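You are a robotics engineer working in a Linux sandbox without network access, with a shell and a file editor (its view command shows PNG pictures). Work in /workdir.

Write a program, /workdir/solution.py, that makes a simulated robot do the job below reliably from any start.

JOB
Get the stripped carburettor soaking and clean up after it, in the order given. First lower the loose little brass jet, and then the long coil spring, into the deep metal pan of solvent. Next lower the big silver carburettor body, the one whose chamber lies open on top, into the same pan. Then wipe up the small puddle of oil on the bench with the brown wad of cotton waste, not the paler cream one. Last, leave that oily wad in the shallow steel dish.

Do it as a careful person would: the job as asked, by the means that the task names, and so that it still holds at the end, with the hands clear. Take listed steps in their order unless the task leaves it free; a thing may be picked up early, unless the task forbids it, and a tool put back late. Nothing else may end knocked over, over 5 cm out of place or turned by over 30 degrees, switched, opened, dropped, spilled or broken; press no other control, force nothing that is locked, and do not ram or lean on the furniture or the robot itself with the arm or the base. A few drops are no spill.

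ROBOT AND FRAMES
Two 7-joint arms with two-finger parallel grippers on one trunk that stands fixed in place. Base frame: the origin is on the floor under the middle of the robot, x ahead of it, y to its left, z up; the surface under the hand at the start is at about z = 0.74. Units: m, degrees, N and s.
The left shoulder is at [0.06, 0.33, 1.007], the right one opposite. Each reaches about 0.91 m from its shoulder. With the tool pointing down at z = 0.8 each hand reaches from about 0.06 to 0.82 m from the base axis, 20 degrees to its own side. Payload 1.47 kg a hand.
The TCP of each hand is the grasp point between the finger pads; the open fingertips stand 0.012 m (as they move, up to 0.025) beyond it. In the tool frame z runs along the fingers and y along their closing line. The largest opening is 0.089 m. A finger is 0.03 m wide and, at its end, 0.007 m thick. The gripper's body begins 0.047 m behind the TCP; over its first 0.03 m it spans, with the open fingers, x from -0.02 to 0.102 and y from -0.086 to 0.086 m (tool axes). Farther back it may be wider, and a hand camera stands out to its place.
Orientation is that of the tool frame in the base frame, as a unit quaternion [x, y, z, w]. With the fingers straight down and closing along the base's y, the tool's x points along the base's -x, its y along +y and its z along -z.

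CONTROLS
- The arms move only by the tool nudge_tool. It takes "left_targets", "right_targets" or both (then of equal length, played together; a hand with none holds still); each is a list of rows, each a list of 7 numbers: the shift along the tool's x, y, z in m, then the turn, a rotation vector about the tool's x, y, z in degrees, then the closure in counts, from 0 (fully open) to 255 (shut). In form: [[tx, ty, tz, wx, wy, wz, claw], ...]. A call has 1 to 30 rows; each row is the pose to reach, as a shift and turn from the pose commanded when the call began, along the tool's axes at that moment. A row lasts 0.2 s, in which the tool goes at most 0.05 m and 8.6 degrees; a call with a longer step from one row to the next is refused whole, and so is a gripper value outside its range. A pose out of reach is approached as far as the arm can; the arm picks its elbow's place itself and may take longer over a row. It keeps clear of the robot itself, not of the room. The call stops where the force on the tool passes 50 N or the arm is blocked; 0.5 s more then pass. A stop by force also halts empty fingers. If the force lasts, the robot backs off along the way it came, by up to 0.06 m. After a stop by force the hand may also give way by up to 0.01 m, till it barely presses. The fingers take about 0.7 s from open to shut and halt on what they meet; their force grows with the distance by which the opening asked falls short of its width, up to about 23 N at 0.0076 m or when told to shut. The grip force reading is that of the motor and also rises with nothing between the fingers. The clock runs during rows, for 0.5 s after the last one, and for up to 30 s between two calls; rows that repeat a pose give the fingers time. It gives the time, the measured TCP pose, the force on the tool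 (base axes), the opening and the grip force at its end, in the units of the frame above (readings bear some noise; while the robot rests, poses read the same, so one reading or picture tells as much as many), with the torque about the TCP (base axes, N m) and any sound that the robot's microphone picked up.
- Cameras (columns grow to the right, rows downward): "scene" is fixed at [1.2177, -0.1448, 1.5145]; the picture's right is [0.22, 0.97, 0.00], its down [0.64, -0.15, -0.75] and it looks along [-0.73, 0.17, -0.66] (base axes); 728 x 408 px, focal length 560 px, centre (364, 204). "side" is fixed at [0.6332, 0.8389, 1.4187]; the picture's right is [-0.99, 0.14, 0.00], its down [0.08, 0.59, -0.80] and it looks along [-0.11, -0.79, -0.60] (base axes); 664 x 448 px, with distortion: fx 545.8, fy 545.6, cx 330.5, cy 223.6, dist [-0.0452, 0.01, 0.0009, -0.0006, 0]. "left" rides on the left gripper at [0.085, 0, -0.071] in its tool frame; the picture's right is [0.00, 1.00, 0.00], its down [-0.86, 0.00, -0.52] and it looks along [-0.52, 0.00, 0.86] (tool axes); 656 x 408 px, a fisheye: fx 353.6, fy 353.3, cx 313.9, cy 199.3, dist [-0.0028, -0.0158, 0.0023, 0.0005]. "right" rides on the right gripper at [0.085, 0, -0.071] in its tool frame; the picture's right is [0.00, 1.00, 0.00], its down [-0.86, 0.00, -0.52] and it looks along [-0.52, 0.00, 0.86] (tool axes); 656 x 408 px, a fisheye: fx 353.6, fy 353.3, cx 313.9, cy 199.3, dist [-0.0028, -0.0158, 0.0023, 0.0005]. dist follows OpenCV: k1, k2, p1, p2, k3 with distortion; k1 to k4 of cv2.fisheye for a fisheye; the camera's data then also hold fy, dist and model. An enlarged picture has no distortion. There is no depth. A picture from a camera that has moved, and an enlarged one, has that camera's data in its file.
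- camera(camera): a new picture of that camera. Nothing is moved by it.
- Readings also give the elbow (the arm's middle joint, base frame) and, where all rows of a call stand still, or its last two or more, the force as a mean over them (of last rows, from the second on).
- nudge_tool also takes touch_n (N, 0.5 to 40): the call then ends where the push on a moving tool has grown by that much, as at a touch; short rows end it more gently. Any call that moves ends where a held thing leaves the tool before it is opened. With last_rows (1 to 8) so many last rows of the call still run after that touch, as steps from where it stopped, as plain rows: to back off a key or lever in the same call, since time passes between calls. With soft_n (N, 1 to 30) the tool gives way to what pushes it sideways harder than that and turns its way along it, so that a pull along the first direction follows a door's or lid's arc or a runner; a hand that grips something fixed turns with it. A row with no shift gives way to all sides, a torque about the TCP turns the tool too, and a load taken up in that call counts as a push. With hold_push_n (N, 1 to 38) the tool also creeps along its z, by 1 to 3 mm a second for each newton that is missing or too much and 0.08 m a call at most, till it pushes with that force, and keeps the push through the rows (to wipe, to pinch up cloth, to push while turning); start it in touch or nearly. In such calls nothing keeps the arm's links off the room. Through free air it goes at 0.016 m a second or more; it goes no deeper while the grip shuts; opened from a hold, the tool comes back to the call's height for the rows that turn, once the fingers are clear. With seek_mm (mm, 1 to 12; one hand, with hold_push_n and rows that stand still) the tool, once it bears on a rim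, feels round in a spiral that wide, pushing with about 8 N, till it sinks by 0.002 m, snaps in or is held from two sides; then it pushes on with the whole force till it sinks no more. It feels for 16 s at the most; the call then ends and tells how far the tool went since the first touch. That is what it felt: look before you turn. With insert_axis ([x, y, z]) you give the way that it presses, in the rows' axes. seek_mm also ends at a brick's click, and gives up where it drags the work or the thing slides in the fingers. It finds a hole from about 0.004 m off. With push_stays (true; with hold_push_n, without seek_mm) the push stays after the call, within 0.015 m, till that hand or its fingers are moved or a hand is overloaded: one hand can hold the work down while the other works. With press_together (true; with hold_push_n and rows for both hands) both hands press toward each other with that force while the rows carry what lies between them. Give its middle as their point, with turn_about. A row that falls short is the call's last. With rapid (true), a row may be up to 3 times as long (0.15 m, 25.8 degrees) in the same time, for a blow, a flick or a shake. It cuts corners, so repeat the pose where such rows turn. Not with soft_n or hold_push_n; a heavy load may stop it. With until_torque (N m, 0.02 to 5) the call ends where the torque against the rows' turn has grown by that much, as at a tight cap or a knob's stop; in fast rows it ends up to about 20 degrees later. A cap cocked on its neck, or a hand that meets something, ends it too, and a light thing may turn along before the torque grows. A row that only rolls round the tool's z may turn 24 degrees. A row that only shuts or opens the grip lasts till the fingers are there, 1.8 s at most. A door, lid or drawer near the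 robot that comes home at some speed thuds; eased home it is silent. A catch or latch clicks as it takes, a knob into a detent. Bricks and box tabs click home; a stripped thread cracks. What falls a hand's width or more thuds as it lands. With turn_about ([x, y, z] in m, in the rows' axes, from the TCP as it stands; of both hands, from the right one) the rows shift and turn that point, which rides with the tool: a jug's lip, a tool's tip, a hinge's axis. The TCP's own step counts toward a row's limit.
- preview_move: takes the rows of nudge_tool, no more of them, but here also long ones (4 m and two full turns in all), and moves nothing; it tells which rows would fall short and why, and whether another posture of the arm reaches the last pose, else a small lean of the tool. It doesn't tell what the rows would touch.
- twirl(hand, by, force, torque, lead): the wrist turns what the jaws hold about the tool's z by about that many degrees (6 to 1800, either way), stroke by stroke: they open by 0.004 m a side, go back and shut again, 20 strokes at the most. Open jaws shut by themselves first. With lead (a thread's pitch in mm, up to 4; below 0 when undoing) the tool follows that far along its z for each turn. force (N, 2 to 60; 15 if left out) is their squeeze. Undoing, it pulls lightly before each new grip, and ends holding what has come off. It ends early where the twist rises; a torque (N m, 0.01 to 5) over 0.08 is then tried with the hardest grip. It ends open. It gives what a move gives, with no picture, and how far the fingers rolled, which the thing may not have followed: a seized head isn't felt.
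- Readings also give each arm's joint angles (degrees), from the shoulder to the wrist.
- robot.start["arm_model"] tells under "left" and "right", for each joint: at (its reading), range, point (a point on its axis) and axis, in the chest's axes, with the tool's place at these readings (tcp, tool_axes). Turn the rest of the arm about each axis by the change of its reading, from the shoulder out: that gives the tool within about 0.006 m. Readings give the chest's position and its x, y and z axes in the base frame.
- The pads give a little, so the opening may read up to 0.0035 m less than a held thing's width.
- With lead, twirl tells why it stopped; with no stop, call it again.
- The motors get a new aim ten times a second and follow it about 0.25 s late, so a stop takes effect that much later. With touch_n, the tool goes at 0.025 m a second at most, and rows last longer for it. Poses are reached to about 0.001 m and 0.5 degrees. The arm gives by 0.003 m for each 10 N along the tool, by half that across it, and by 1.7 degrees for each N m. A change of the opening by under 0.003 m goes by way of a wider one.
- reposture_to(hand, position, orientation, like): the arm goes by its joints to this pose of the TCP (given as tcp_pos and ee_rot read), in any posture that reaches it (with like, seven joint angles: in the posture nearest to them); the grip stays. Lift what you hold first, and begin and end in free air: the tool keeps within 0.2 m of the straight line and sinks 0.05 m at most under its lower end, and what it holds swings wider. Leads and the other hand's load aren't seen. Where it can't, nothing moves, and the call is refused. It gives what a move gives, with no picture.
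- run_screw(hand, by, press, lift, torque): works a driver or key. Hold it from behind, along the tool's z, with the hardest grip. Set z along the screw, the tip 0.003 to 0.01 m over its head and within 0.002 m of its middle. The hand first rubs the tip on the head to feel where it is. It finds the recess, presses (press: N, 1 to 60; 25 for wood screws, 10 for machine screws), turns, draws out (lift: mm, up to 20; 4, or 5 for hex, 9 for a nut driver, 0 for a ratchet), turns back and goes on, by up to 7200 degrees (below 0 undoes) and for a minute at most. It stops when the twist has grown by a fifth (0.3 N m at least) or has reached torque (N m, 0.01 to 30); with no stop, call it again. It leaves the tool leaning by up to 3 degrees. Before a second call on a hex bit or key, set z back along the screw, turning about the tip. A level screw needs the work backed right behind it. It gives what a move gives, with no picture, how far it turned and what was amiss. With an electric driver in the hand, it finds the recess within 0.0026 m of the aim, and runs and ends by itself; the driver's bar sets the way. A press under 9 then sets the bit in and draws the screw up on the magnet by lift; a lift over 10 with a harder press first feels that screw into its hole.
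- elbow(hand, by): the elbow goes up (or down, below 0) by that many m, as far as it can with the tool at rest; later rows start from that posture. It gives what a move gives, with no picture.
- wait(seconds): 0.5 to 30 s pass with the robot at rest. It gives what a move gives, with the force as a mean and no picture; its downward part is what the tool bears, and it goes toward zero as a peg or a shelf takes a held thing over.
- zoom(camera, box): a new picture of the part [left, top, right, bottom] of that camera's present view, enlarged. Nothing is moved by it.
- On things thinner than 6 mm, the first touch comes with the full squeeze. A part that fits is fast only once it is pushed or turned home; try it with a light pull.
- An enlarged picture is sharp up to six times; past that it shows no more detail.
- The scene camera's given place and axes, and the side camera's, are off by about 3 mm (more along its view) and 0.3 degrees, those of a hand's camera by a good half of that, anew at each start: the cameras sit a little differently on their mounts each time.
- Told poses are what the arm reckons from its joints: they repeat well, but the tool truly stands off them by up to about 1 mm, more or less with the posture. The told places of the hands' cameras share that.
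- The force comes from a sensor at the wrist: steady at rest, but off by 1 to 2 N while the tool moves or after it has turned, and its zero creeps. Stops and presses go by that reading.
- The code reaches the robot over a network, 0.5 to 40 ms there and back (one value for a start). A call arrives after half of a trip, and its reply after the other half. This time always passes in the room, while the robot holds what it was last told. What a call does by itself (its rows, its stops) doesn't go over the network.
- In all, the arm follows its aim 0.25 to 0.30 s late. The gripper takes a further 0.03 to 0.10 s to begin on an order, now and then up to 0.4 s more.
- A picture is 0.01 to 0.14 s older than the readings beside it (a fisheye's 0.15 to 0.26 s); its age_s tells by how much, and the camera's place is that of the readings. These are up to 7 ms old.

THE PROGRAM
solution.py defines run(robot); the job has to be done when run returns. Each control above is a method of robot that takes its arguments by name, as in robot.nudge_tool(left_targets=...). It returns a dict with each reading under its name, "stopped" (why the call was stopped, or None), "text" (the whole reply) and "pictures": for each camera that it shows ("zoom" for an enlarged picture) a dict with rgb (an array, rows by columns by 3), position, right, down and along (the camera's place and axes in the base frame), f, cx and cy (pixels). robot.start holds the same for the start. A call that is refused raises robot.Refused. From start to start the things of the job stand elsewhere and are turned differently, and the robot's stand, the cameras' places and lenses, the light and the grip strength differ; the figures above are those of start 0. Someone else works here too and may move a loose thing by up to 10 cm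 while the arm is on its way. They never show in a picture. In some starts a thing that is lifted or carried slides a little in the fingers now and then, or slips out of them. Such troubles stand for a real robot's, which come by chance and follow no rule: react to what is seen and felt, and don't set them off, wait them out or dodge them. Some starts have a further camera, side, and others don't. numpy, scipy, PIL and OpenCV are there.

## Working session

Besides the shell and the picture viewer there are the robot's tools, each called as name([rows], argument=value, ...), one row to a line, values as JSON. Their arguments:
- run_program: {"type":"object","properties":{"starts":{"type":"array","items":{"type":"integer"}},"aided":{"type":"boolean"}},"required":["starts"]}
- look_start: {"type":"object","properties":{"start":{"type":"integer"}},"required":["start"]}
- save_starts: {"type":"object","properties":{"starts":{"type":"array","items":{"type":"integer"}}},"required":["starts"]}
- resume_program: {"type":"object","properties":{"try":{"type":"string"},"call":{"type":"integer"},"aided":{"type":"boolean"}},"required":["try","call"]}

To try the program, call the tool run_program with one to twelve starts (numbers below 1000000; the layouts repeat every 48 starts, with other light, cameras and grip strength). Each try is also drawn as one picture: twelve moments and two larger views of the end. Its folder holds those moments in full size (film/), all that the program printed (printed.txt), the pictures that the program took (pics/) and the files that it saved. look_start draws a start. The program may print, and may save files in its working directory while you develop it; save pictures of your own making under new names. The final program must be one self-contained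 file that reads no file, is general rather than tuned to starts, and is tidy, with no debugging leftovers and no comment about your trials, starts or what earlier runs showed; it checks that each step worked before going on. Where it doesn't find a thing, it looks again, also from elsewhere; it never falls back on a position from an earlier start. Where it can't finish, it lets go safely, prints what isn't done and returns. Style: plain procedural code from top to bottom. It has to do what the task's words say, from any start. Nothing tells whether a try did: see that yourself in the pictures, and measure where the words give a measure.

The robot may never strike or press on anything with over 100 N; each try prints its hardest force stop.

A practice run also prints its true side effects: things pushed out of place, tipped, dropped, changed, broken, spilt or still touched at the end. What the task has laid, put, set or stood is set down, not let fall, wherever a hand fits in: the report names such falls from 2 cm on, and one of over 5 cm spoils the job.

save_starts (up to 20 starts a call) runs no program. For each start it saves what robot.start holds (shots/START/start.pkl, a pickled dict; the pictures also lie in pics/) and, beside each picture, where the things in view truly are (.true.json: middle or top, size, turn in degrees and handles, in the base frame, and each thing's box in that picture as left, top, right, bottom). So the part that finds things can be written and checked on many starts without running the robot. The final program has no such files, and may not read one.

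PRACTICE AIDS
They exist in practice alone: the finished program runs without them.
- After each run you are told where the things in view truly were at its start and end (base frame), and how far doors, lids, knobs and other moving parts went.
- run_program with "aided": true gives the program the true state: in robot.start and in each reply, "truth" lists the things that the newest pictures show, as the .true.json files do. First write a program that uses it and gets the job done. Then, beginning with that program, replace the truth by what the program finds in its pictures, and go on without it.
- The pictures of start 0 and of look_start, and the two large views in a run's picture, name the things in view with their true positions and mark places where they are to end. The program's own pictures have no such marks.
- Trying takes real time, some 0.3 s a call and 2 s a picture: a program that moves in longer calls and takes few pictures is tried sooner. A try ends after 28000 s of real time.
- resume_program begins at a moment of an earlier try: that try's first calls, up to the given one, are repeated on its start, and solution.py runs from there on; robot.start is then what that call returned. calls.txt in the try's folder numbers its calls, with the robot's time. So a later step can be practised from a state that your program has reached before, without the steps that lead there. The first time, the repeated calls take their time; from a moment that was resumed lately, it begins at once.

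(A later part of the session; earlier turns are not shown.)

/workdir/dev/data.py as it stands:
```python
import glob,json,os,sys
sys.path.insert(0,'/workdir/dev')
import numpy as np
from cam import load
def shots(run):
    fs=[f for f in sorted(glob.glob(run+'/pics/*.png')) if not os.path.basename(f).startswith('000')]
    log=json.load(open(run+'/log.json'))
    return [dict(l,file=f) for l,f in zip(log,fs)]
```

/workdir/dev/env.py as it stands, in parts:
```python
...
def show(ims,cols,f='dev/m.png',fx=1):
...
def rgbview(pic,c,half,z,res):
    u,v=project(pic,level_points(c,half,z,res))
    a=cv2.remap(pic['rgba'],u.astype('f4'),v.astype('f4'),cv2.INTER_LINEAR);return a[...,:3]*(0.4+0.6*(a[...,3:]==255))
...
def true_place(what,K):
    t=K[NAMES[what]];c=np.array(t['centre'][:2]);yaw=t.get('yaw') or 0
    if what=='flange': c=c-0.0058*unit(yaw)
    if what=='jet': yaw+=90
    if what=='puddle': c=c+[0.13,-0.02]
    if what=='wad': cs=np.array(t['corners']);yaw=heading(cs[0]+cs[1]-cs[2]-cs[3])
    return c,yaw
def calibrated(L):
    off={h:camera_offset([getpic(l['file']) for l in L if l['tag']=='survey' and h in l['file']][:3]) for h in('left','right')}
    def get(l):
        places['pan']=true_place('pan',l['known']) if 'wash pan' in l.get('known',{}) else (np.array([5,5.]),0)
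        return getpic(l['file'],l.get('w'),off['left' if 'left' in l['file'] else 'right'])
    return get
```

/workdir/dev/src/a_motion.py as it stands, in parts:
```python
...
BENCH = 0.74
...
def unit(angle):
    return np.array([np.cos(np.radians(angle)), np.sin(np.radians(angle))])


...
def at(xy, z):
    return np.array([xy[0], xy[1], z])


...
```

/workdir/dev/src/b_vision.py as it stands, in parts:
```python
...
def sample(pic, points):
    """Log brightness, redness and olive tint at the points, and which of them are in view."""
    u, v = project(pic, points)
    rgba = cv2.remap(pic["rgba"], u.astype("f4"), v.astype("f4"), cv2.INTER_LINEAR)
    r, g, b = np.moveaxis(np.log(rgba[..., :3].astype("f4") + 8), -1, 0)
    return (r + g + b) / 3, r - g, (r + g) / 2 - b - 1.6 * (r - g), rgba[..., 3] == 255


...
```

```bash
cd /workdir; cat dev/src/c_find.py dev/src/d_carb.py dev/src/e_steps.py
```

```text
# ---------------------------------------------------------------- finding things

SURVEYS = [[("right", (0.40, -0.22)), ("right", (0.68, -0.18)), ("left", (0.76, 0.20)), ("left", (0.57, 0.28)), ("left", (0.33, 0.13))],
           [("right", (0.30, -0.05)), ("right", (0.55, -0.42)), ("right", (0.84, -0.10)), ("left", (0.56, 0.02)),
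            ("left", (0.86, 0.30)), ("left", (0.62, 0.52)), ("left", (0.32, 0.36))]]


def survey(robot, viewpoints):
    overview[:] = [look(robot, hand, xy, 1.10) for hand, xy in viewpoints]


def confirm(robot, hand, name, guess):
    """Looks from close above the guess and notes the thing's place if it is there or near by."""
    for _ in range(3):
        eye = hand if apart(guess, shoulder(hand)) < 0.9 and apart(guess, PARKING[OTHER_HAND[hand]]) > 0.3 else OTHER_HAND[hand]
        aside = unit(outward(eye, guess) - 90) * 0.18 * holding(eye, 0.02)
        score, xy, yaw = SPOT[name](look(robot, eye, guess + aside, 1.06 if name == "pan" else 1.02), guess, 0.12)
        if score >= 1 and apart(xy, guess) < 0.03:
            places[name] = xy, yaw
            return True
        if score < 0.6 or apart(xy, guess) < 0.01:
            break
        guess = xy
    return False


def locate(robot, hand, name):
    """Finds a thing: where it was last seen, else where the survey suggests it, else in new surveys."""
    if name in places and confirm(robot, hand, name, places[name][0]):
        return True
    for viewpoints in (None, *SURVEYS):
        if viewpoints:
            survey(robot, viewpoints)
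        hits = sorted((SPOT[name](pic, pic["position"], 0.3) for pic in overview), key=lambda hit: -hit[0])
        for index, (score, xy, _) in enumerate(hits):
            new = all(apart(xy, earlier[1]) > 0.06 for earlier in hits[:index])
            if new and score > 0.5 and confirm(robot, hand, name, xy):
                return True
    return False


def hover(robot, hand, name, plan, height):
    """Holds the hand over the pose that plan(xy, yaw) gives for a thing, once it is seen to be still there."""
    for _ in range(4):
        pose = plan(*places[name]) if locate(robot, hand, name) else None
        if pose is None:
            return None
        if travel(robot, hand, pose[0] + height * UP, pose[1]):
            score, xy, _ = SPOT[name](snap(robot, hand), places[name][0], 0.03)
            if score > 0.6 and apart(xy, places[name][0]) < (0.025 if name == "wad" else 0.008):
                return pose
    return None


# ---------------------------------------------------------------- how to hold the carburettor

MIDDLE = np.array([0.55, 0.12])


def carburettor_pose(robot):
    xy = places["carburettor"][0]
    score, xy, yaw = spot_flange(snap(robot, "left"), xy, 0.03)
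    return (at(xy, BENCH), about_z(yaw)) if score > 1 else None


def flange_grip(way, lean, twist=0):
    """In the body's frame: the lower corners of the leaning fingers dip beside the flange."""
    corner = np.array([0.005, 0, 0.061] if way % 180 == 0 else [0, 0.005, 0.070])
    rot = tool_rot(way + twist, unit(way + twist) * lean)
    return corner + rot.apply([0.015, 0, -tip_length(0.055)]), rot


def grips_for(rot):
    """(firm, opening, least width, pose in the body's frame), best first."""
    firm = [(True, 0.072, 0.04, flange_grip(way, lean)) for lean in (40, 35, 45, 30) for way in (0, 180)]
    loose = [(False, 0.08, 0.04, flange_grip(way, lean, twist)) for twist in (0, -8, 8, -15, 15) for lean in (45, 52, 60) for way in (0, 180, -90, 90)]
    return firm + loose


def moved(pose, centre, goal, turn):
    """The pose after what it belongs to has been turned about the vertical and taken from centre to goal."""
    return at(goal, 0) + about_z(turn).apply(pose[0] - at(centre, 0)), about_z(turn) * pose[1]


def free_way(start, goal):
    """Whether the carburettor can pass low over the bench from start to goal."""
    for name, room in (("pan", 0.175), ("dish", 0.15), ("wad", 0.14)):
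        gaps = apart(np.linspace(start, goal, 12).T, places[name][0])
        if gaps.min() < min(room, gaps[0] - 0.002) or gaps[-1] < room:
            return False
    return True


def plan_carry(origin, rot):
    """(hand, opening, least width, grip, pose after the low carry, pose in the pan or None if it is only fetched nearer)."""
    pan, centre = places["pan"][0], (origin + rot.apply([0.006, -0.002, 0.043]))[:2]
    grips = [(firm, opening, least, (origin + rot.apply(pos), rot * turn)) for firm, opening, least, (pos, turn) in grips_for(rot)]
    turns = sorted(range(-180, 180, 15), key=abs)
    bed = pan - unit(outward("left", pan) + 30) * 0.008
    stops = [xy for xy in [centre] + [pan + unit(angle) * 0.185 for angle in range(0, 360, 10)] if free_way(centre, xy)]
    stops.sort(key=lambda xy: apart(xy, MIDDLE))
    for firm, opening, least, grip in grips:
        if not firm or not usable("left", *grip, opening):
            continue
        for stop, turn in itertools.product(stops, turns):
            low, inside = moved(grip, centre, stop, 0), moved(grip, centre, bed, turn)
            inside = inside[0] + (PAN_FLOOR - BENCH) * UP, inside[1]
            if all(usable("left", pos + z * UP, turned, opening) for pos, turned in (low, inside) for z in (0, 0.11)):
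                return "left", opening, least, grip, low, inside
    shifts = sorted(itertools.product(np.arange(0, 0.3, 0.03), range(-60, 61, 15), (0, -30, 30, -60, 60)),
                    key=lambda shift: shift[0] + abs(shift[1]) / 1500 + abs(shift[2]) / 6000)
    for hand, (_, opening, least, grip) in itertools.product(("left", "right"), grips):
        if not usable(hand, *grip, opening):
            continue
        for distance, turn, bend in shifts:
            goal = centre + unit(heading(MIDDLE - centre) + bend) * distance
            spare = goal + unit(outward("left", goal)) * 0.012
            if (free_way(centre, goal) and usable(hand, *moved(grip, centre, goal, turn), opening)
                    and any(firm and usable("left", *moved(pose, centre, spare, turn), wide) for firm, wide, _, pose in grips)):
                return hand, opening, least, grip, moved(grip, centre, goal, turn), None
    return None


# ---------------------------------------------------------------- the jet and the spring

PART_WIDTHS = {"jet": (0.0025, 0.010), "spring": (0.009, 0.018)}
PINCH_OPENING = 0.032


def fingertips_at(point, rot, opening):
    """The pose with the fingertips round the point and their lowest corner at its height."""
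    slope = abs(rot.inv().apply(UP))
    return point - rot.apply(UP) * tip_length(opening) + UP * (0.015 * slope[0] + (opening / 2 + 0.008) * slope[1]), rot


def first_usable(hand, poses, opening):
    return next((pose for pose in poses if usable(hand, *pose, opening)), None)


def set_down(robot, hand, pose, least, beyond, force):
    """Lowers the held thing till it bears on something; False if that is far above the pose, or if it was lost."""
    pos, rot = pose
    if tcp(hand)[2] < pos[2] + 0.02 or move(robot, hand, pos + 0.014 * UP, rot, step=0.005, touch_n=force + 2):
        move(robot, hand, pos - beyond * UP, rot, step=0.002, touch_n=force)
    return holding(hand, least) and tcp(hand)[2] < pos[2] + 0.035


def let_go(robot, hand, opening):
    set_grip(robot, hand, opening)
    rise(robot, hand)


def pinch_pose(xy, yaw):
    """Fingers astride a small bar on the bench, leaning along it only as far as reach or room demand."""
    near = outward("left", xy) + wrap(yaw - outward("left", xy), 180)
    options = itertools.product((0, 10, -10, 20, -20, 30, -30, 40, -40), (0, 20, -20), (near, near + 180))
    return first_usable("left", (fingertips_at(at(xy, BENCH), tool_rot(way + twist, unit(way + twist) * lean), PINCH_OPENING)
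                                 for lean, twist, way in options), PINCH_OPENING)


def dip_pose(pan, side, z):
    """Holds a small part low in the pan, as near the wall as the hand fits, which leaves the middle to the carburettor."""
    out = outward("left", pan)
    options = itertools.product((0.052, 0.046, 0.038, 0.028, 0.015), (0, 10, 20, 30))
    return first_usable("left", (fingertips_at(at(pan + unit(out + side) * radius, z), tool_rot(out, unit(out + side) * 17 + unit(out) * lean), 0.02)
                                 for radius, lean in options), 0.03)


def pick_part(robot, name):
    claw["left"] = PINCH_OPENING
    pose = hover(robot, "left", name, pinch_pose, 0.045)
    if pose is None:
        return None
    move(robot, "left", pose[0] - 0.003 * UP, pose[1], step=0.002, touch_n=2)
    if tcp("left")[2] > pose[0][2] + 0.004:
        return False
    move(robot, "left", tcp("left") + 0.001 * UP)
    set_grip(robot, "left", 0)
    if not PART_WIDTHS[name][0] < width("left") < PART_WIDTHS[name][1]:
        set_grip(robot, "left", PINCH_OPENING)
        return False
    return rise(robot, "left")


def in_pan(robot, name):
    return locate(robot, "left", "pan") and shows_in_pan(snap(robot, "left"), name)


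def soak_part(robot, name, side, z):
    """Lowers the jet or the spring into the pan, at that side of it and to that height."""
    least, taken, dipped = PART_WIDTHS[name][0], False, False
    for _ in range(10):
        if not holding("left", least):
            claw["left"] = PINCH_OPENING
            if taken and in_pan(robot, name):
                return True
            taken = pick_part(robot, name)
            if taken is None:
                return dipped
            continue
        pose = hover(robot, "left", "pan", lambda pan, _: dip_pose(pan, side, z), PAN_RIM + 0.035 - z)
        if pose is None:
            return False
        dipped = holding("left", least)
        if dipped and set_down(robot, "left", pose, least, 0.003, 2):
            let_go(robot, "left", width("left") + 0.013)
    return False


# ---------------------------------------------------------------- the carburettor

def soak_carburettor(robot):
    for _ in range(8):
        claw["left"] = claw["right"] = WIDE
        if in_pan(robot, "carburettor"):
            return True
        if not locate(robot, "left", "carburettor"):
            return False
        body = carburettor_pose(robot)
        plan = body and plan_carry(*body)
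        if not plan:
            continue
        hand, opening, least, grip, low, inside = plan
        if not take_carburettor(robot, hand, grip, opening, least, body):
            continue
        sunk = tcp(hand) - grip[0]
        low, inside = [pose and (pose[0] + sunk, pose[1]) for pose in (low, inside)]
        carried = move(robot, hand, tcp(hand) + 0.012 * UP, step=0.004) and move(robot, hand, low[0] + 0.012 * UP, low[1], step=0.012)
        if carried and inside and holding(hand, least):
            over = [(pose[0] + 0.125 * UP, pose[1]) for pose in (low, inside)]
            carried = all(holding(hand, least) and move(robot, hand, *pose, step=0.015) for pose in over)
            if not (carried and set_down(robot, hand, inside, least, 0.012, 3.5)) and holding(hand, least):
                for pose in over[::-1]:
                    move(robot, hand, *pose, step=0.015)
                set_down(robot, hand, low, least, 0.012, 3.5)
        elif holding(hand, least):
            set_down(robot, hand, (tcp(hand) - 0.012 * UP, tool(hand)), least, 0.012, 3.5)
        places["carburettor"] = tcp(hand)[:2], 0.0
        let_go(robot, hand, opening)
    return False


def take_carburettor(robot, hand, grip, opening, least, body):
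    pos, rot = grip
    back = UP - rot.apply([0, 1, 0]) * rot.apply([0, 1, 0])[2]
    claw[hand] = opening
    if not travel(robot, hand, pos + 0.045 * back, rot):
        return False
    score, xy, _ = spot_flange(snap(robot, hand), body[0], 0.015)
    if score < 0.7 or apart(xy, body[0]) > 0.006:
        return False
    move(robot, hand, pos + 0.015 * back, rot, step=0.005, touch_n=3) and move(robot, hand, pos, rot, step=0.002, touch_n=1.5)
    if tcp(hand)[2] > pos[2] + 0.012:
        return False
    move(robot, hand, tcp(hand) + 0.001 * UP)
    set_grip(robot, hand, 0)
    if not holding(hand, least):
        set_grip(robot, hand, opening)
        return False
    return True


# ---------------------------------------------------------------- the oil and the wad

WAD_WIDTH = 0.035


def wad_pose(xy, yaw):
    out = outward("right", xy)
    near = out + wrap(yaw - out, 180)
    way = near - np.clip(near - out, -15, 15)
    options = itertools.product((0, 6, 12, 18, 25, 32, 40), (way + wrap(out - way, 180) * 0.5, out))
    return first_usable("right", (fingertips_at(at(xy, BENCH + 0.004), tool_rot(way, unit(toward) * lean), 0.045)
                                  for lean, toward in options), WIDE)


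def pick_wad(robot):
    """True once the right hand holds the wad clear of the bench."""
    for _ in range(4):
        if holding("right", WAD_WIDTH):
            return True
        claw["right"] = WIDE
        pose = hover(robot, "right", "wad", wad_pose, 0.055)
        if pose is None:
            return False
        move(robot, "right", *pose, step=0.004, touch_n=8)
        for opening in (0.06, 0.045, WAD_WIDTH):
            set_grip(robot, "right", opening)
        if holding("right", WAD_WIDTH):
            rise(robot, "right")
        else:
            let_go(robot, "right", WIDE)
    return holding("right", WAD_WIDTH)


def oil_left(robot, puddle):
    """Places on the bench round the puddle's that show oil, or None if the bench there is clean."""
    res = 0.001
    claw["left"] = WIDE
    oil = oil_mask(look(robot, "left", puddle, 1.02), puddle, 0.085, res)
    oil = cv2.morphologyEx(oil & disc(0.085, res), cv2.MORPH_OPEN, disc(0.003, res))
    return puddle + (np.argwhere(oil) - len(oil) // 2) * res if oil.sum() * res ** 2 > 1.5e-4 else None


def wipe_strokes(oil, yaw):
    """Corners of a path that draws the wad broadside to and fro over the oil."""
    axes = np.array([unit(yaw), unit(yaw + 90)])
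    low, high = (oil @ axes.T).min(0), (oil @ axes.T).max(0)
    inset = min(0.012, (high[0] - low[0]) / 2)
    lines = np.linspace(low[0] + inset, high[0] - inset, 2 + int((high[0] - low[0]) / 0.03))
    ends = (low[1] - 0.008, high[1] + 0.008)
    return np.array([(line, end) for index, line in enumerate(lines) for end in ends[::1 - 2 * (index % 2)]]) @ axes


def room_to_wipe(oil, yaw):
    points = np.vstack([np.vstack([hand_outline(at(xy, 0.77), tool_rot(yaw), WAD_WIDTH), np.linspace(at(xy - unit(yaw) * 0.07, BENCH), at(xy + unit(yaw) * 0.07, BENCH), 7)])
                        for xy in wipe_strokes(oil, yaw)])
    return min(0.03, wall_gap(points, "pan", PAN_RADIUS, PAN_RIM), wall_gap(points, "dish", DISH_RADIUS, DISH_RIM))


def wipe_oil(robot):
    """Wipes, and looks, till no oil shows."""
    if not locate(robot, "left", "puddle"):
        return False
    puddle = places["puddle"][0]
    for _ in range(5):
        oil = oil_left(robot, puddle)
        if oil is None:
            return True
        if not pick_wad(robot):
            return False
        yaw = max(outward("right", puddle) + np.array([0, 30, -30, 60, -60, 90]), key=lambda yaw: room_to_wipe(oil, yaw))
        strokes, rot = wipe_strokes(oil, yaw), tool_rot(yaw)
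        down = fingertips_at(at(strokes[0], BENCH + 0.002), rot, WAD_WIDTH)[0]
        if travel(robot, "right", down + 0.025 * UP, rot):
            move(robot, "right", down, rot, step=0.002, touch_n=3)
            level = min(tcp("right")[2], down[2] + 0.008)
            for xy in [*strokes[1:], *strokes[-2::-1]]:
                if not (holding("right", WAD_WIDTH) and move(robot, "right", at(xy, level), rot, step=0.008)):
                    break
        if not holding("right", WAD_WIDTH):
            places["wad"] = tcp("right")[:2], 0.0
            let_go(robot, "right", WIDE)
    return False


def put_wad_in_dish(robot):
    for _ in range(4):
        if not pick_wad(robot) or not locate(robot, "right", "dish"):
            return False
        dish = places["dish"][0]
        pos, rot = fingertips_at(at(dish, BENCH + 0.008), tool_rot(outward("right", dish)), WAD_WIDTH)
        if holding("right", WAD_WIDTH) and travel(robot, "right", pos + 0.06 * UP, rot):
            set_down(robot, "right", (pos, rot), WAD_WIDTH, 0.002, 2.5)
        elif holding("right", WAD_WIDTH):
            continue
        places["wad"] = tcp("right")[:2], 0.0
        let_go(robot, "right", WIDE)
        if locate(robot, "right", "wad") and locate(robot, "right", "dish") and apart(places["wad"][0], places["dish"][0]) < 0.025:
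            return True
    return False


# ---------------------------------------------------------------- the job

def get_ready(robot):
    """Parks the arms, surveys the bench and finds the vessels and the wad, which the hands must keep clear of."""
    note(robot.start)
    for hand in ("right", "left"):
        claw[hand] = WIDE
        square_up(robot, hand)
    survey(robot, SURVEYS[0])
    for hand in ("right", "left"):
        mount_error[hand] = camera_offset([pic for pic in overview if pic["hand"] == hand])
    return locate(robot, "left", "pan") and locate(robot, "right", "dish") and locate(robot, "right", "wad")


def run(robot):
    steps = [("finding the pan, the dish and the wad", get_ready, ()),
             ("soaking the jet", soak_part, ("jet", 0, PAN_FLOOR)),
             ("soaking the spring", soak_part, ("spring", 90, 0.778)),
             ("soaking the carburettor", soak_carburettor, ()),
             ("wiping up the oil", wipe_oil, ()),
             ("leaving the wad in the dish", put_wad_in_dish, ())]
    for index, (_, step, details) in enumerate(steps):
        if not step(robot, *details):
            print("Not done:", "; ".join(name for name, _, _ in steps[index:]))
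            break
    else:
        print("All done.")
    for hand in ("right", "left"):
        park(robot, hand)
```

```bash
cd /workdir; cat dev/hooks.py dev/env.py dev/ev2.py dev/pics.py dev/mont.py; ls runs
```

```text
# ======== development hooks (never in the final program)
import json as _json, inspect as _inspect
_run = run
def _f(v): return np.round(np.asarray(v, float), 3).tolist()
def run(robot):
    out = open('trace.txt', 'w'); log = []; known = {t['name']: t for t in robot.start.get('truth', [])}
    def say(*a): print(f"{state.get('clock', 0):6.1f}", *a, file=out, flush=True)
    globals()['say'] = say; globals()['known'] = known
    def stack(): return '>'.join(f.function for f in _inspect.stack(0)[::-1] if f.function in globals() and f.function not in ('run', 'play', 'snap'))
    def wrap_spot(name, fn):
        def g(pic, centre, half):
            r = fn(pic, centre, half); say('  spot', name, half, round(r[0], 2), _f(r[1]), round(float(r[2]))); return r
        return g
    for k in SPOT: SPOT[k] = wrap_spot(k, SPOT[k])
    globals()['spot_flange'] = wrap_spot('flange', spot_flange)
    class R:
        start = robot.start; Refused = robot.Refused; n = 0
        def __getattr__(s, k):
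            def call(**a):
                r = getattr(robot, k)(**a); R.n += 1
                for t in r.get('truth') or []: known[t['name']] = t
                if k in ('camera', 'zoom'):
                    log.append(dict(tag='survey' if 'survey' in stack() else stack(), w=state.get(a['camera'] + '_grip_width'), known=dict(known), call=R.n, off={h: _f(v * 1000) for h, v in mount_error.items()}))
                    _json.dump(log, open('log.json', 'w')); say(R.n, k, a['camera'], stack())
                elif 'stopped' in r:
                    h = a.get('hand') or ('left' if 'left_targets' in a else 'right')
                    odd = [f'{x}={r[x]}' for x in r if 'reach' in x or x == 'heard' and r[x]]
                    say(R.n, stack(), h[0], _f(r[h + '_tcp_pos']), 'w', r[h + '_grip_width'], 'g', r[h + '_grasp_force'], 'F', r[h + '_wrist_force'], *odd, ('STOP ' + r['stopped'][:60]) if r['stopped'] else '')
                return r
            return call
    globals().get('dev_run', _run)(R())
import sys,time;sys.path.insert(0,'/workdir/dev')
from data import *
from PIL import Image
for f in sorted(glob.glob('/workdir/dev/src/*.py')): exec(open(f).read())
MOUNT=Rot.from_matrix(np.array([[0,1,0],[-0.857,0,-0.515],[-0.515,0,0.857]]).T)
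def getpic(f,w=0.0888,off=(0,0,0)):
    p=load(f);p['rgba']=np.dstack([p['rgb'],np.full(p['rgb'].shape[:2],255,'u1')])
    if p.get('model')!='fisheye': return p
    R=Rot.from_matrix(np.array([p['right'],p['down'],p['along']]).T)*MOUNT.inv()
    p['tool']=(p['position']-R.apply([0.085,0,-0.071]),R);p['position']=p['position']+R.apply(off)
    return hide_fingers(p,0.0888 if w is None else w)
def show(ims,cols,f='dev/m.png',fx=1):
    out=[]
    for a in ims:
        if a.ndim==2: a=np.dstack([a]*3)
        out.append(np.clip(a,0,255).astype('u1'))
    H=max(a.shape[0] for a in out);W=max(a.shape[1] for a in out)
    M=np.zeros((H*((len(out)+cols-1)//cols),W*cols,3),'u1')
    for k,a in enumerate(out): M[k//cols*H:k//cols*H+a.shape[0],k%cols*W:k%cols*W+a.shape[1]]=a
    Image.fromarray(cv2.resize(M,None,fx=fx,fy=fx,interpolation=cv2.INTER_AREA if fx<1 else cv2.INTER_NEAREST)).save(f)
def rgbview(pic,c,half,z,res):
    u,v=project(pic,level_points(c,half,z,res))
    a=cv2.remap(pic['rgba'],u.astype('f4'),v.astype('f4'),cv2.INTER_LINEAR);return a[...,:3]*(0.4+0.6*(a[...,3:]==255))
NAMES={'pan':'wash pan','dish':'steel parts dish','jet':'main jet','spring':'slide spring','flange':'stripped carburettor','carburettor':'stripped carburettor','wad':'oily cotton waste','puddle':'main jet'}
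def true_place(what,K):
    t=K[NAMES[what]];c=np.array(t['centre'][:2]);yaw=t.get('yaw') or 0
    if what=='flange': c=c-0.0058*unit(yaw)
    if what=='jet': yaw+=90
    if what=='puddle': c=c+[0.13,-0.02]
    if what=='wad': cs=np.array(t['corners']);yaw=heading(cs[0]+cs[1]-cs[2]-cs[3])
    return c,yaw
def calibrated(L):
    off={h:camera_offset([getpic(l['file']) for l in L if l['tag']=='survey' and h in l['file']][:3]) for h in('left','right')}
    def get(l):
        places['pan']=true_place('pan',l['known']) if 'wash pan' in l.get('known',{}) else (np.array([5,5.]),0)
        return getpic(l['file'],l.get('w'),off['left' if 'left' in l['file'] else 'right'])
    return get
exec(open('dev/env.py').read())
cv2.setNumThreads(1)
runs=sorted(r for a in sys.argv[2:] for r in glob.glob(a))
for what in sys.argv[1].split(','):
  print('==',what)
  for run in runs:
    L=shots(run);out=[];t0=time.time();f=globals()['spot_'+what]
    for l in L:
        K=l['known'];c,yaw=true_place(what,K);own=l['tag'].split()[0]==what or (what=='flange' and l['tag']=='carburettor')
        if not own and (l['tag']!='survey' or what=='flange'): continue
        p=getpic(l['file'],l['w'])
        if l['tag']=='survey':
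            s,xy,y=f(p,p['position'],0.3)
            out.append(f'{s:.1f}'+('*' if apart(xy,c)<0.03 else f'[{xy[0]:.2f},{xy[1]:.2f}]' if s>0.7 else ''));continue
        s,xy,y=f(p,c+[0.004,-0.003],0.02 if 'hover' in l['tag'] or what=='flange' else 0.12)
        e=np.round((xy-c)*1000,1)
        out.append(f"| {s:.2f} ({e[0]:.1f},{e[1]:.1f}) {wrap(y-yaw,360 if what=='flange' else 180):.0f}" if np.abs(e).max()<25 else f"| [{s:.2f} X {xy[0]:.2f},{xy[1]:.2f}]")
    print(run[14:],' '.join(out),f'{time.time()-t0:.0f}s')
import sys;sys.path.insert(0,'/workdir/dev')
from data import *;from mont import mont
fs=[]
for a in sys.argv[3:]:
    if a.startswith('runs'): L={l['call']:l['file'] for l in shots(a)}
    else: fs.append(L[int(a)])
mont(fs,'/workdir/dev/m.png',int(sys.argv[1]),int(sys.argv[2]))
import sys
from PIL import Image, ImageDraw
def mont(files,out,cols=2,w=None):
    ims=[Image.open(f).convert('RGB') for f in files]
    if w: ims=[i.resize((w,int(i.height*w/i.width))) for i in ims]
    W=max(i.width for i in ims);H=max(i.height for i in ims)
    rows=(len(ims)+cols-1)//cols
    M=Image.new('RGB',(W*cols,H*rows))
    for k,i in enumerate(ims):
        ImageDraw.Draw(i).text((3,3),'/'.join(files[k].split('/')[-3:]),fill=(255,255,0))
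        M.paste(i,(W*(k%cols),H*(k//cols)))
    M.save(out)
if __name__=='__main__':
    mont(sys.argv[3:],'/workdir/dev/m.png',int(sys.argv[1]),int(sys.argv[2]) or None)
002_start1
003_start1
004_start1
005_start1
006_start1
007_start1
008_start0
008_start2
008_start3
008_start4
008_start5
008_start7
009_start5
010_start5
011_start18
011_start2
011_start6
012_start5
013_start10
013_start11
013_start12
013_start13
013_start8
013_start9
014_start13
014_start9
015_start109
015_start13
015_start61
015_start9
016_start11
016_start13
016_start18
016_start19
016_start5
016_start6
016_start7
016_start8
017_start19
018_start19
019_start19
020_start1
021_start48
021_start49
021_start50
021_start51
021_start52
021_start53
021_start54
021_start55
021_start56
021_start62
021_start63
021_start64
022_start2
022_start51
023_start51
024_start0
024_start14
024_start4
024_start5
```

```bash
cd /workdir; cat dev/data.py; grep -n "spot\|camera" runs/024_start0/trace.txt | sed -n 1,200p | cut -c1-140 | tail -90
```

```text
import glob,json,os,sys
sys.path.insert(0,'/workdir/dev')
import numpy as np
from cam import load
def shots(run):
    fs=[f for f in sorted(glob.glob(run+'/pics/*.png')) if not os.path.basename(f).startswith('000')]
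    log=json.load(open(run+'/log.json'))
    return [dict(l,file=f) for l,f in zip(log,fs)]
13:  23.0 13 camera left get_ready>survey>look
15:  25.7 15 camera left get_ready>survey>look
17:  27.9 17 camera left get_ready>survey>look
18:  27.9   spot pan 0.3 0.31 [0.5, -0.284] 0
19:  27.9   spot pan 0.3 0.17 [0.918, -0.316] 0
20:  27.9   spot pan 0.3 0.96 [0.548, 0.3] 0
21:  27.9   spot pan 0.3 1.78 [0.546, 0.303] 0
22:  27.9   spot pan 0.3 1.79 [0.541, 0.302] 0
24:  31.4 19 camera left get_ready>locate>confirm>look
25:  31.4   spot pan 0.12 1.89 [0.544, 0.303] 0
26:  31.4   spot dish 0.3 1.5 [0.328, -0.305] 0
27:  31.4   spot dish 0.3 0.73 [0.873, -0.049] 0
28:  31.4   spot dish 0.3 0.6 [0.948, -0.095] 0
29:  31.4   spot dish 0.3 0.59 [0.786, 0.269] 0
30:  31.4   spot dish 0.3 0.5 [0.113, 0.213] 0
33:  37.1 22 camera right get_ready>locate>confirm>look
34:  37.1   spot dish 0.12 1.47 [0.33, -0.306] 0
35:  37.1   spot wad 0.3 0.0 [0.4, -0.22] 0
36:  37.1   spot wad 0.3 2.51 [0.716, -0.128] 69
37:  37.1   spot wad 0.3 1.56 [0.726, -0.098] 82
38:  37.1   spot wad 0.3 0.14 [0.772, 0.301] 93
39:  37.1   spot wad 0.3 0.0 [0.349, 0.116] 0
41:  40.8 24 camera right get_ready>locate>confirm>look
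42:  40.8   spot wad 0.12 2.69 [0.717, -0.128] 70
43:  40.8   spot jet 0.3 1.52 [0.394, -0.06] 0
44:  40.8   spot jet 0.3 0.48 [0.895, -0.481] 95
45:  40.8   spot jet 0.3 0.44 [0.88, 0.329] 140
46:  40.8   spot jet 0.3 0.32 [0.789, 0.305] 40
47:  40.8   spot jet 0.3 1.57 [0.397, -0.06] 0
50:  54.1 27 camera left ph>locate>confirm>look
51:  54.1   spot jet 0.12 1.76 [0.397, -0.059] 0
54:  63.0 30 camera left pick_part>hover
55:  63.0   spot jet 0.03 1.91 [0.396, -0.059] 0
62:  77.3 37 camera left hover>locate>confirm>look
63:  77.3   spot pan 0.12 1.87 [0.545, 0.303] 0
65:  78.8 39 camera left hover
66:  78.8   spot pan 0.03 1.72 [0.547, 0.306] 0
73:  93.0 46 camera left in_pan>locate>confirm>look
74:  93.0   spot pan 0.12 1.87 [0.545, 0.303] 0
75:  93.0 47 camera left in_pan
77:  95.9 49 camera left ph>locate>confirm>look
78:  95.9   spot jet 0.12 0.13 [0.32, 0.002] 60
79:  95.9   spot jet 0.3 1.52 [0.394, -0.06] 0
80:  95.9   spot jet 0.3 0.48 [0.895, -0.481] 95
81:  95.9   spot jet 0.3 0.44 [0.88, 0.329] 140
82:  95.9   spot jet 0.3 0.32 [0.789, 0.305] 40
83:  95.9   spot jet 0.3 1.57 [0.397, -0.06] 0
85: 103.0 51 camera left ph>locate>confirm>look
86: 103.0   spot jet 0.12 0.16 [0.29, 0.05] 30
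89: 110.1 54 camera right ph>locate>survey>look
91: 112.5 56 camera right ph>locate>survey>look
94: 118.8 59 camera left ph>locate>survey>look
96: 120.8 61 camera left ph>locate>survey>look
98: 123.0 63 camera left ph>locate>survey>look
99: 123.0   spot jet 0.3 0.16 [0.535, -0.325] 0
100: 123.0   spot jet 0.3 0.43 [0.897, -0.481] 78
101: 123.0   spot jet 0.3 0.57 [0.531, 0.249] 85
102: 123.0   spot jet 0.3 0.4 [0.78, 0.306] 102
103: 123.0   spot jet 0.3 0.23 [0.48, 0.412] 60
105: 130.4 65 camera left ph>locate>confirm>look
106: 130.4   spot jet 0.12 0.59 [0.493, 0.347] 148
109: 137.5 68 camera right ph>locate>survey>look
111: 140.5 70 camera right ph>locate>survey>look
113: 144.5 72 camera right ph>locate>survey>look
116: 152.7 75 camera left ph>locate>survey>look
118: 155.5 77 camera left ph>locate>survey>look
120: 157.9 79 camera left ph>locate>survey>look
122: 160.1 81 camera left ph>locate>survey>look
123: 160.1   spot jet 0.3 0.21 [0.373, 0.171] 58
124: 160.1   spot jet 0.3 0.21 [0.657, -0.163] 130
125: 160.1   spot jet 0.3 0.41 [1.089, -0.125] 120
126: 160.1   spot jet 0.3 0.38 [0.543, 0.283] 0
127: 160.1   spot jet 0.3 0.53 [0.782, 0.284] 40
128: 160.1   spot jet 0.3 0.54 [0.879, 0.332] 140
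129: 160.1   spot jet 0.3 0.79 [0.308, 0.651] 0
131: 169.2 83 camera left ph>locate>confirm>look
132: 169.2   spot jet 0.12 0.3 [0.297, 0.64] 90
134: 174.4 85 camera left ph>locate>confirm>look
135: 174.4   spot jet 0.12 0.45 [0.881, 0.329] 145
137: 176.9 87 camera left ph>locate>confirm>look
138: 176.9   spot jet 0.12 0.47 [0.881, 0.329] 138
139: 176.9   spot spring 0.3 0.46 [0.301, 0.237] 86
140: 176.9   spot spring 0.3 0.59 [0.597, -0.389] 126
141: 176.9   spot spring 0.3 1.13 [0.979, 0.011] 126
142: 176.9   spot spring 0.3 0.48 [0.757, 0.313] 131
143: 176.9   spot spring 0.3 0.6 [0.794, 0.278] 0
144: 176.9   spot spring 0.3 0.47 [0.795, 0.286] 19
145: 176.9   spot spring 0.3 0.58 [0.302, 0.259] 84
148: 194.9 90 camera right ph>locate>confirm>look
149: 194.9   spot spring 0.12 1.23 [0.979, 0.011] 124
```

```bash
cd /workdir; python3 dev/pics.py 2 650 runs/024_start4 63 70; sed -n 60,110p runs/024_start4/trace.txt | cut -c1-200
```

```text
  70.1 35 pick_part>rise>move l [0.347, -0.062, 0.9] w 0.0071 g 25.1 F [-0.2, 0.3, 0.2] 
  71.7 36 hover>L>travel>move l [0.44, 0.158, 0.933] w 0.0 g 18.5 F [0.6, 1.2, -0.4] heard=thud STOP stopped in row 8 (left hand): the held thing left the tool; 
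  73.7 37 camera left hover>locate>confirm>look
  73.7   spot pan 0.12 1.81 [0.532, 0.302] 0
  73.7 38 hover>travel>move l [0.575, 0.296, 0.906] w 0.0 g 18.4 F [-0.4, 0.1, 0.4] 
  75.5 39 camera left hover
  75.5   spot pan 0.03 1.75 [0.536, 0.298] 0
  75.5 40 in_pan>L>travel>move l [0.496, 0.304, 0.955] w 0.032 g 0.0 F [-0.2, 0.3, 0.5] 
  77.0 41 camera left in_pan>locate>confirm>look
  77.0   spot pan 0.12 1.87 [0.536, 0.296] 0
  77.0 42 camera left in_pan
  77.0 43 ph>L>travel>move l [0.325, -0.032, 0.916] w 0.032 g 0.1 F [-0.2, 0.1, 0.4] 
  79.9 44 camera left ph>locate>confirm>look
  79.9   spot jet 0.12 0.13 [0.287, -0.021] 130
  79.9   spot jet 0.3 1.54 [0.345, -0.065] 0
  79.9   spot jet 0.3 0.48 [0.501, 0.077] 42
  79.9   spot jet 0.3 0.43 [0.83, 0.325] 140
  79.9   spot jet 0.3 0.22 [0.347, 0.352] 0
  79.9   spot jet 0.3 1.51 [0.347, -0.063] 0
  79.9 45 ph>L>travel>move l [0.324, -0.036, 0.916] w 0.032 g 0.1 F [-0.3, 0.0, 0.4] 
  87.6 46 camera left ph>locate>confirm>look
  87.6   spot jet 0.12 0.1 [0.237, 0.048] 102
  87.6 47 ph>locate>survey>look>travel>park>move l [0.401, 0.55, 0.982] w 0.032 g 0.0 F [-0.3, 0.3, 0.4] 
  92.5 48 ph>locate>survey>look>travel>move r [0.367, -0.23, 0.996] w 0.0888 g 0.2 F [0.6, 0.0, -0.9] 
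  95.1 49 camera right ph>locate>survey>look
  95.1 50 ph>locate>survey>look>travel>move r [0.645, -0.186, 0.996] w 0.0888 g 0.2 F [0.2, -0.2, -0.2] 
  97.6 51 camera right ph>locate>survey>look
  97.6 52 ph>locate>survey>look>travel>park>move r [0.401, -0.522, 0.981] w 0.0888 g 0.0 F [0.3, 0.0, -0.4] 
 100.6 53 ph>locate>survey>look>travel>move l [0.726, 0.207, 0.997] w 0.032 g 0.0 F [0.0, 0.3, 0.1] 
 103.8 54 camera left ph>locate>survey>look
 103.8 55 ph>locate>survey>look>travel>move l [0.533, 0.284, 0.994] w 0.032 g 0.0 F [-0.3, 0.3, 0.0] 
 106.0 56 camera left ph>locate>survey>look
 106.0 57 ph>locate>survey>look>travel>move l [0.315, 0.141, 0.998] w 0.032 g 0.1 F [-0.1, 0.0, 0.2] 
 108.1 58 camera left ph>locate>survey>look
 108.1   spot jet 0.3 1.35 [0.489, 0.032] 58
 108.1   spot jet 0.3 0.54 [0.5, 0.039] 132
 108.1   spot jet 0.3 0.65 [0.54, -0.009] 40
 108.1   spot jet 0.3 0.35 [0.451, 0.457] 112
 108.1   spot jet 0.3 1.53 [0.49, 0.036] 58
 108.1 59 ph>L>travel>move l [0.46, 0.056, 0.915] w 0.032 g 0.1 F [-0.4, 0.1, 0.1] 
 114.8 60 camera left ph>locate>confirm>look
 114.8   spot jet 0.12 1.55 [0.49, 0.037] 55
 114.8 61 ph>travel>move l [0.49, 0.038, 0.9] w 0.032 g 0.0 F [-0.3, 0.0, 0.2] 
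 119.5 62 ph>travel>move l [0.49, 0.037, 0.81] w 0.032 g 0.1 F [-0.1, 0.1, 0.4] 
 124.0 63 camera left pick_part>hover
 124.0   spot jet 0.03 0.15 [0.52, 0.007] 115
 124.0 64 ph>L>travel>rise>move l [0.49, 0.038, 0.87] w 0.032 g 0.0 F [0.1, -0.2, 0.4] 
 125.9 65 ph>L>travel>rise>move l [0.49, 0.037, 0.899] w 0.032 g 0.0 F [0.3, 0.2, 0.0] 
 127.0 66 ph>L>travel>move l [0.46, 0.058, 0.915] w 0.032 g 0.1 F [-0.3, 0.0, 0.1] 
 130.5 67 camera left ph>locate>confirm>look
 130.5   spot jet 0.12 1.7 [0.49, 0.037] 55
```

View /workdir/dev/m.png

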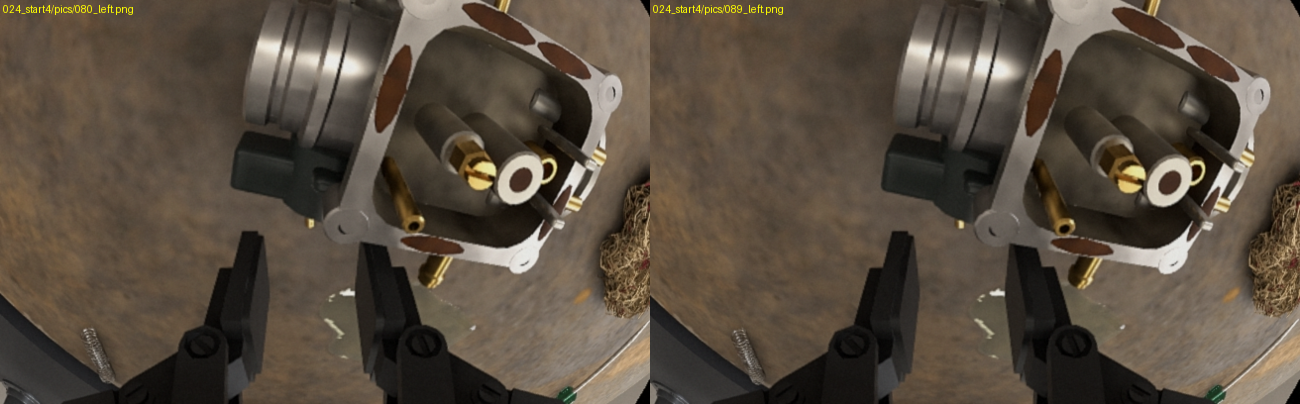

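```bash
cd /workdir; python3 dev/pics.py 2 650 runs/024_start0 47 81 63 90
```

```text
(no output)
```

View /workdir/dev/m.png

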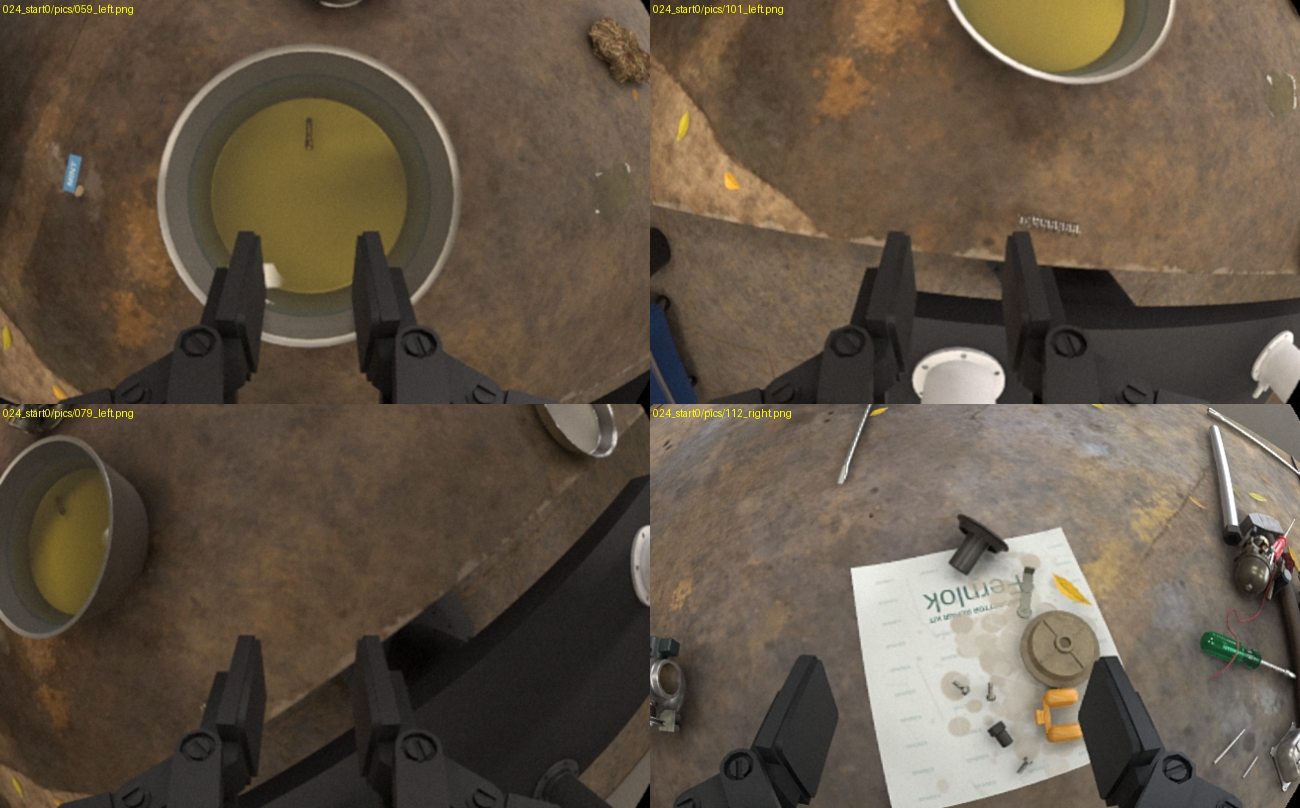

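```bash
cd /workdir; cat > dev/t.py <<'E'
exec(open('dev/env.py').read())
ims=[]
for run in sorted(glob.glob('runs/021_*')):
    L=shots(run);get=calibrated(L)
    print(run,[l['tag'] for l in L] if run.endswith('48') else '')
    for l in L:
        if l['tag'].startswith('spring'):
            c,yaw=true_place('spring',l['known']);ims.append(rgbview(get(l),c,0.06,BENCH+0.008,0.0006))
print(l['known']['slide spring'],l['known']['main jet'])
show(ims,6)
E
python3 dev/t.py
```

```text
runs/021_start48 ['survey', 'survey', 'survey', 'survey', 'survey', 'jet', 'jet hover', 'spring', 'spring hover', 'pan', 'carburettor', 'puddle', 'wad', 'dish']
runs/021_start49 
runs/021_start50 
runs/021_start51 
runs/021_start52 
runs/021_start53 
runs/021_start54 
runs/021_start55 
runs/021_start56 
runs/021_start62 
runs/021_start63 
runs/021_start64 
{'name': 'slide spring', 'centre': [0.366, 0.236, 0.748], 'size': [0.072, 0.015, 0.015], 'yaw': 31.0, 'tilt': 0, 'foot_top_z': [0.74, 0.755]} {'name': 'main jet', 'centre': [0.446, -0.01, 0.743], 'size': [0.007, 0.008, 0.028], 'yaw': -90.0, 'tilt': 85, 'foot_top_z': [0.738, 0.749]}
```

View /workdir/dev/m.png

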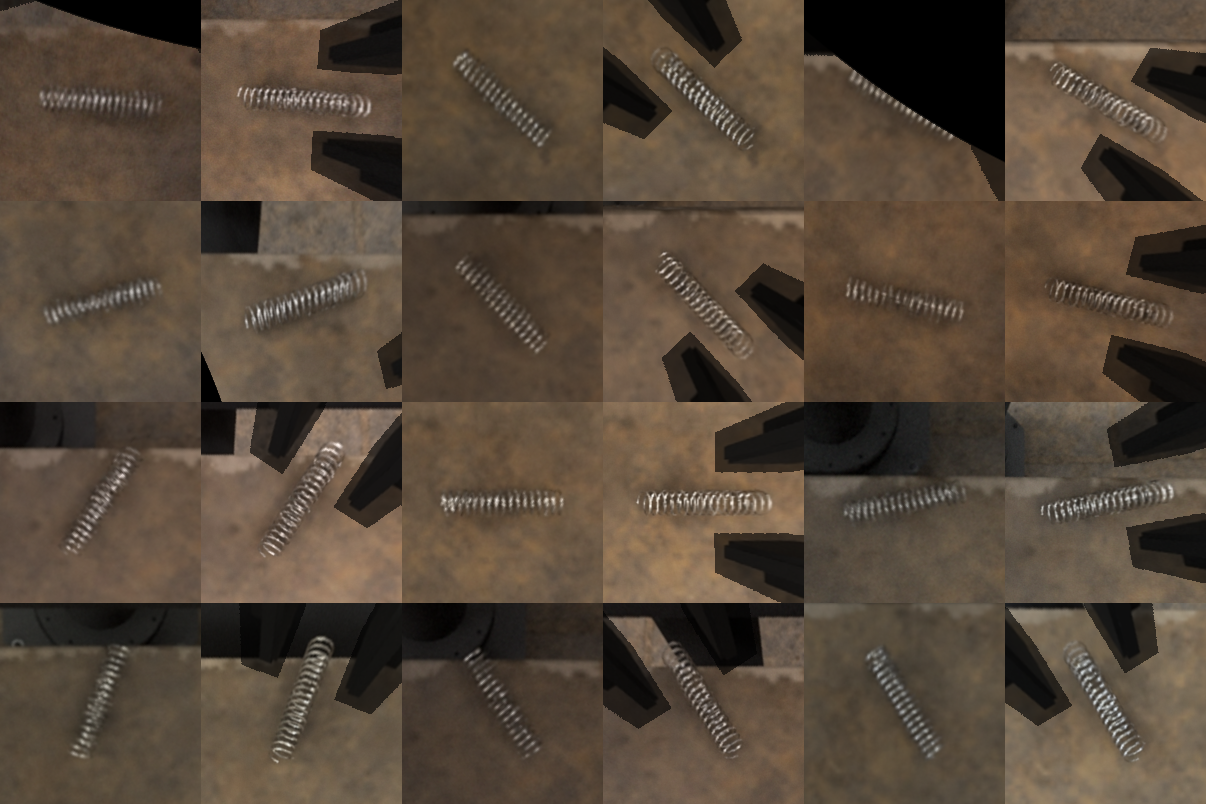

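```bash
cd /workdir; cat > dev/t.py <<'E'
exec(open('dev/env.py').read())
# pitch
for run in sorted(glob.glob('runs/021_*'))[:12]:
    L=shots(run);get=calibrated(L);o=[]
    for l in L:
        if l['tag'].startswith('spring'):
            c,yaw=true_place('spring',l['known']);p=get(l)
            a,b=np.meshgrid(np.arange(-.04,.04,.0005),np.arange(-.008,.0081,.001),indexing='ij')
            pts=at(c,BENCH+0.008)+a[...,None]*at(unit(yaw),0)+b[...,None]*at(unit(yaw+90),0)
            li=sample(p,pts)[0];li=li-li.mean(0)
            F=abs(np.fft.rfft(li*np.hanning(len(li))[:,None],2048,axis=0)).mean(1)/len(li)*4;fr=np.fft.rfftfreq(2048,.5)
            m=(fr>1/7)&(fr<1/3);k=np.argmax(F*m);o.append(f'{1/fr[k]:.2f}mm {F[k]:.3f}')
    print(run,o)
E
python3 dev/t.py
```

```text
runs/021_start48 ['4.23mm 0.182', '4.03mm 0.161']
runs/021_start49 ['4.38mm 0.190', '4.53mm 0.228']
runs/021_start50 ['4.28mm 0.101', '4.43mm 0.145']
runs/021_start51 ['4.41mm 0.074', '4.05mm 0.179']
runs/021_start52 ['4.36mm 0.215', '4.43mm 0.213']
runs/021_start53 ['4.34mm 0.145', '3.95mm 0.165']
runs/021_start54 ['4.45mm 0.136', '4.51mm 0.167']
runs/021_start55 ['4.32mm 0.200', '4.47mm 0.149']
runs/021_start56 ['4.25mm 0.184', '4.02mm 0.162']
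runs/021_start62 ['4.38mm 0.125', '4.45mm 0.171']
runs/021_start63 ['4.32mm 0.220', '4.41mm 0.194']
runs/021_start64 ['4.34mm 0.221', '4.51mm 0.192']
```

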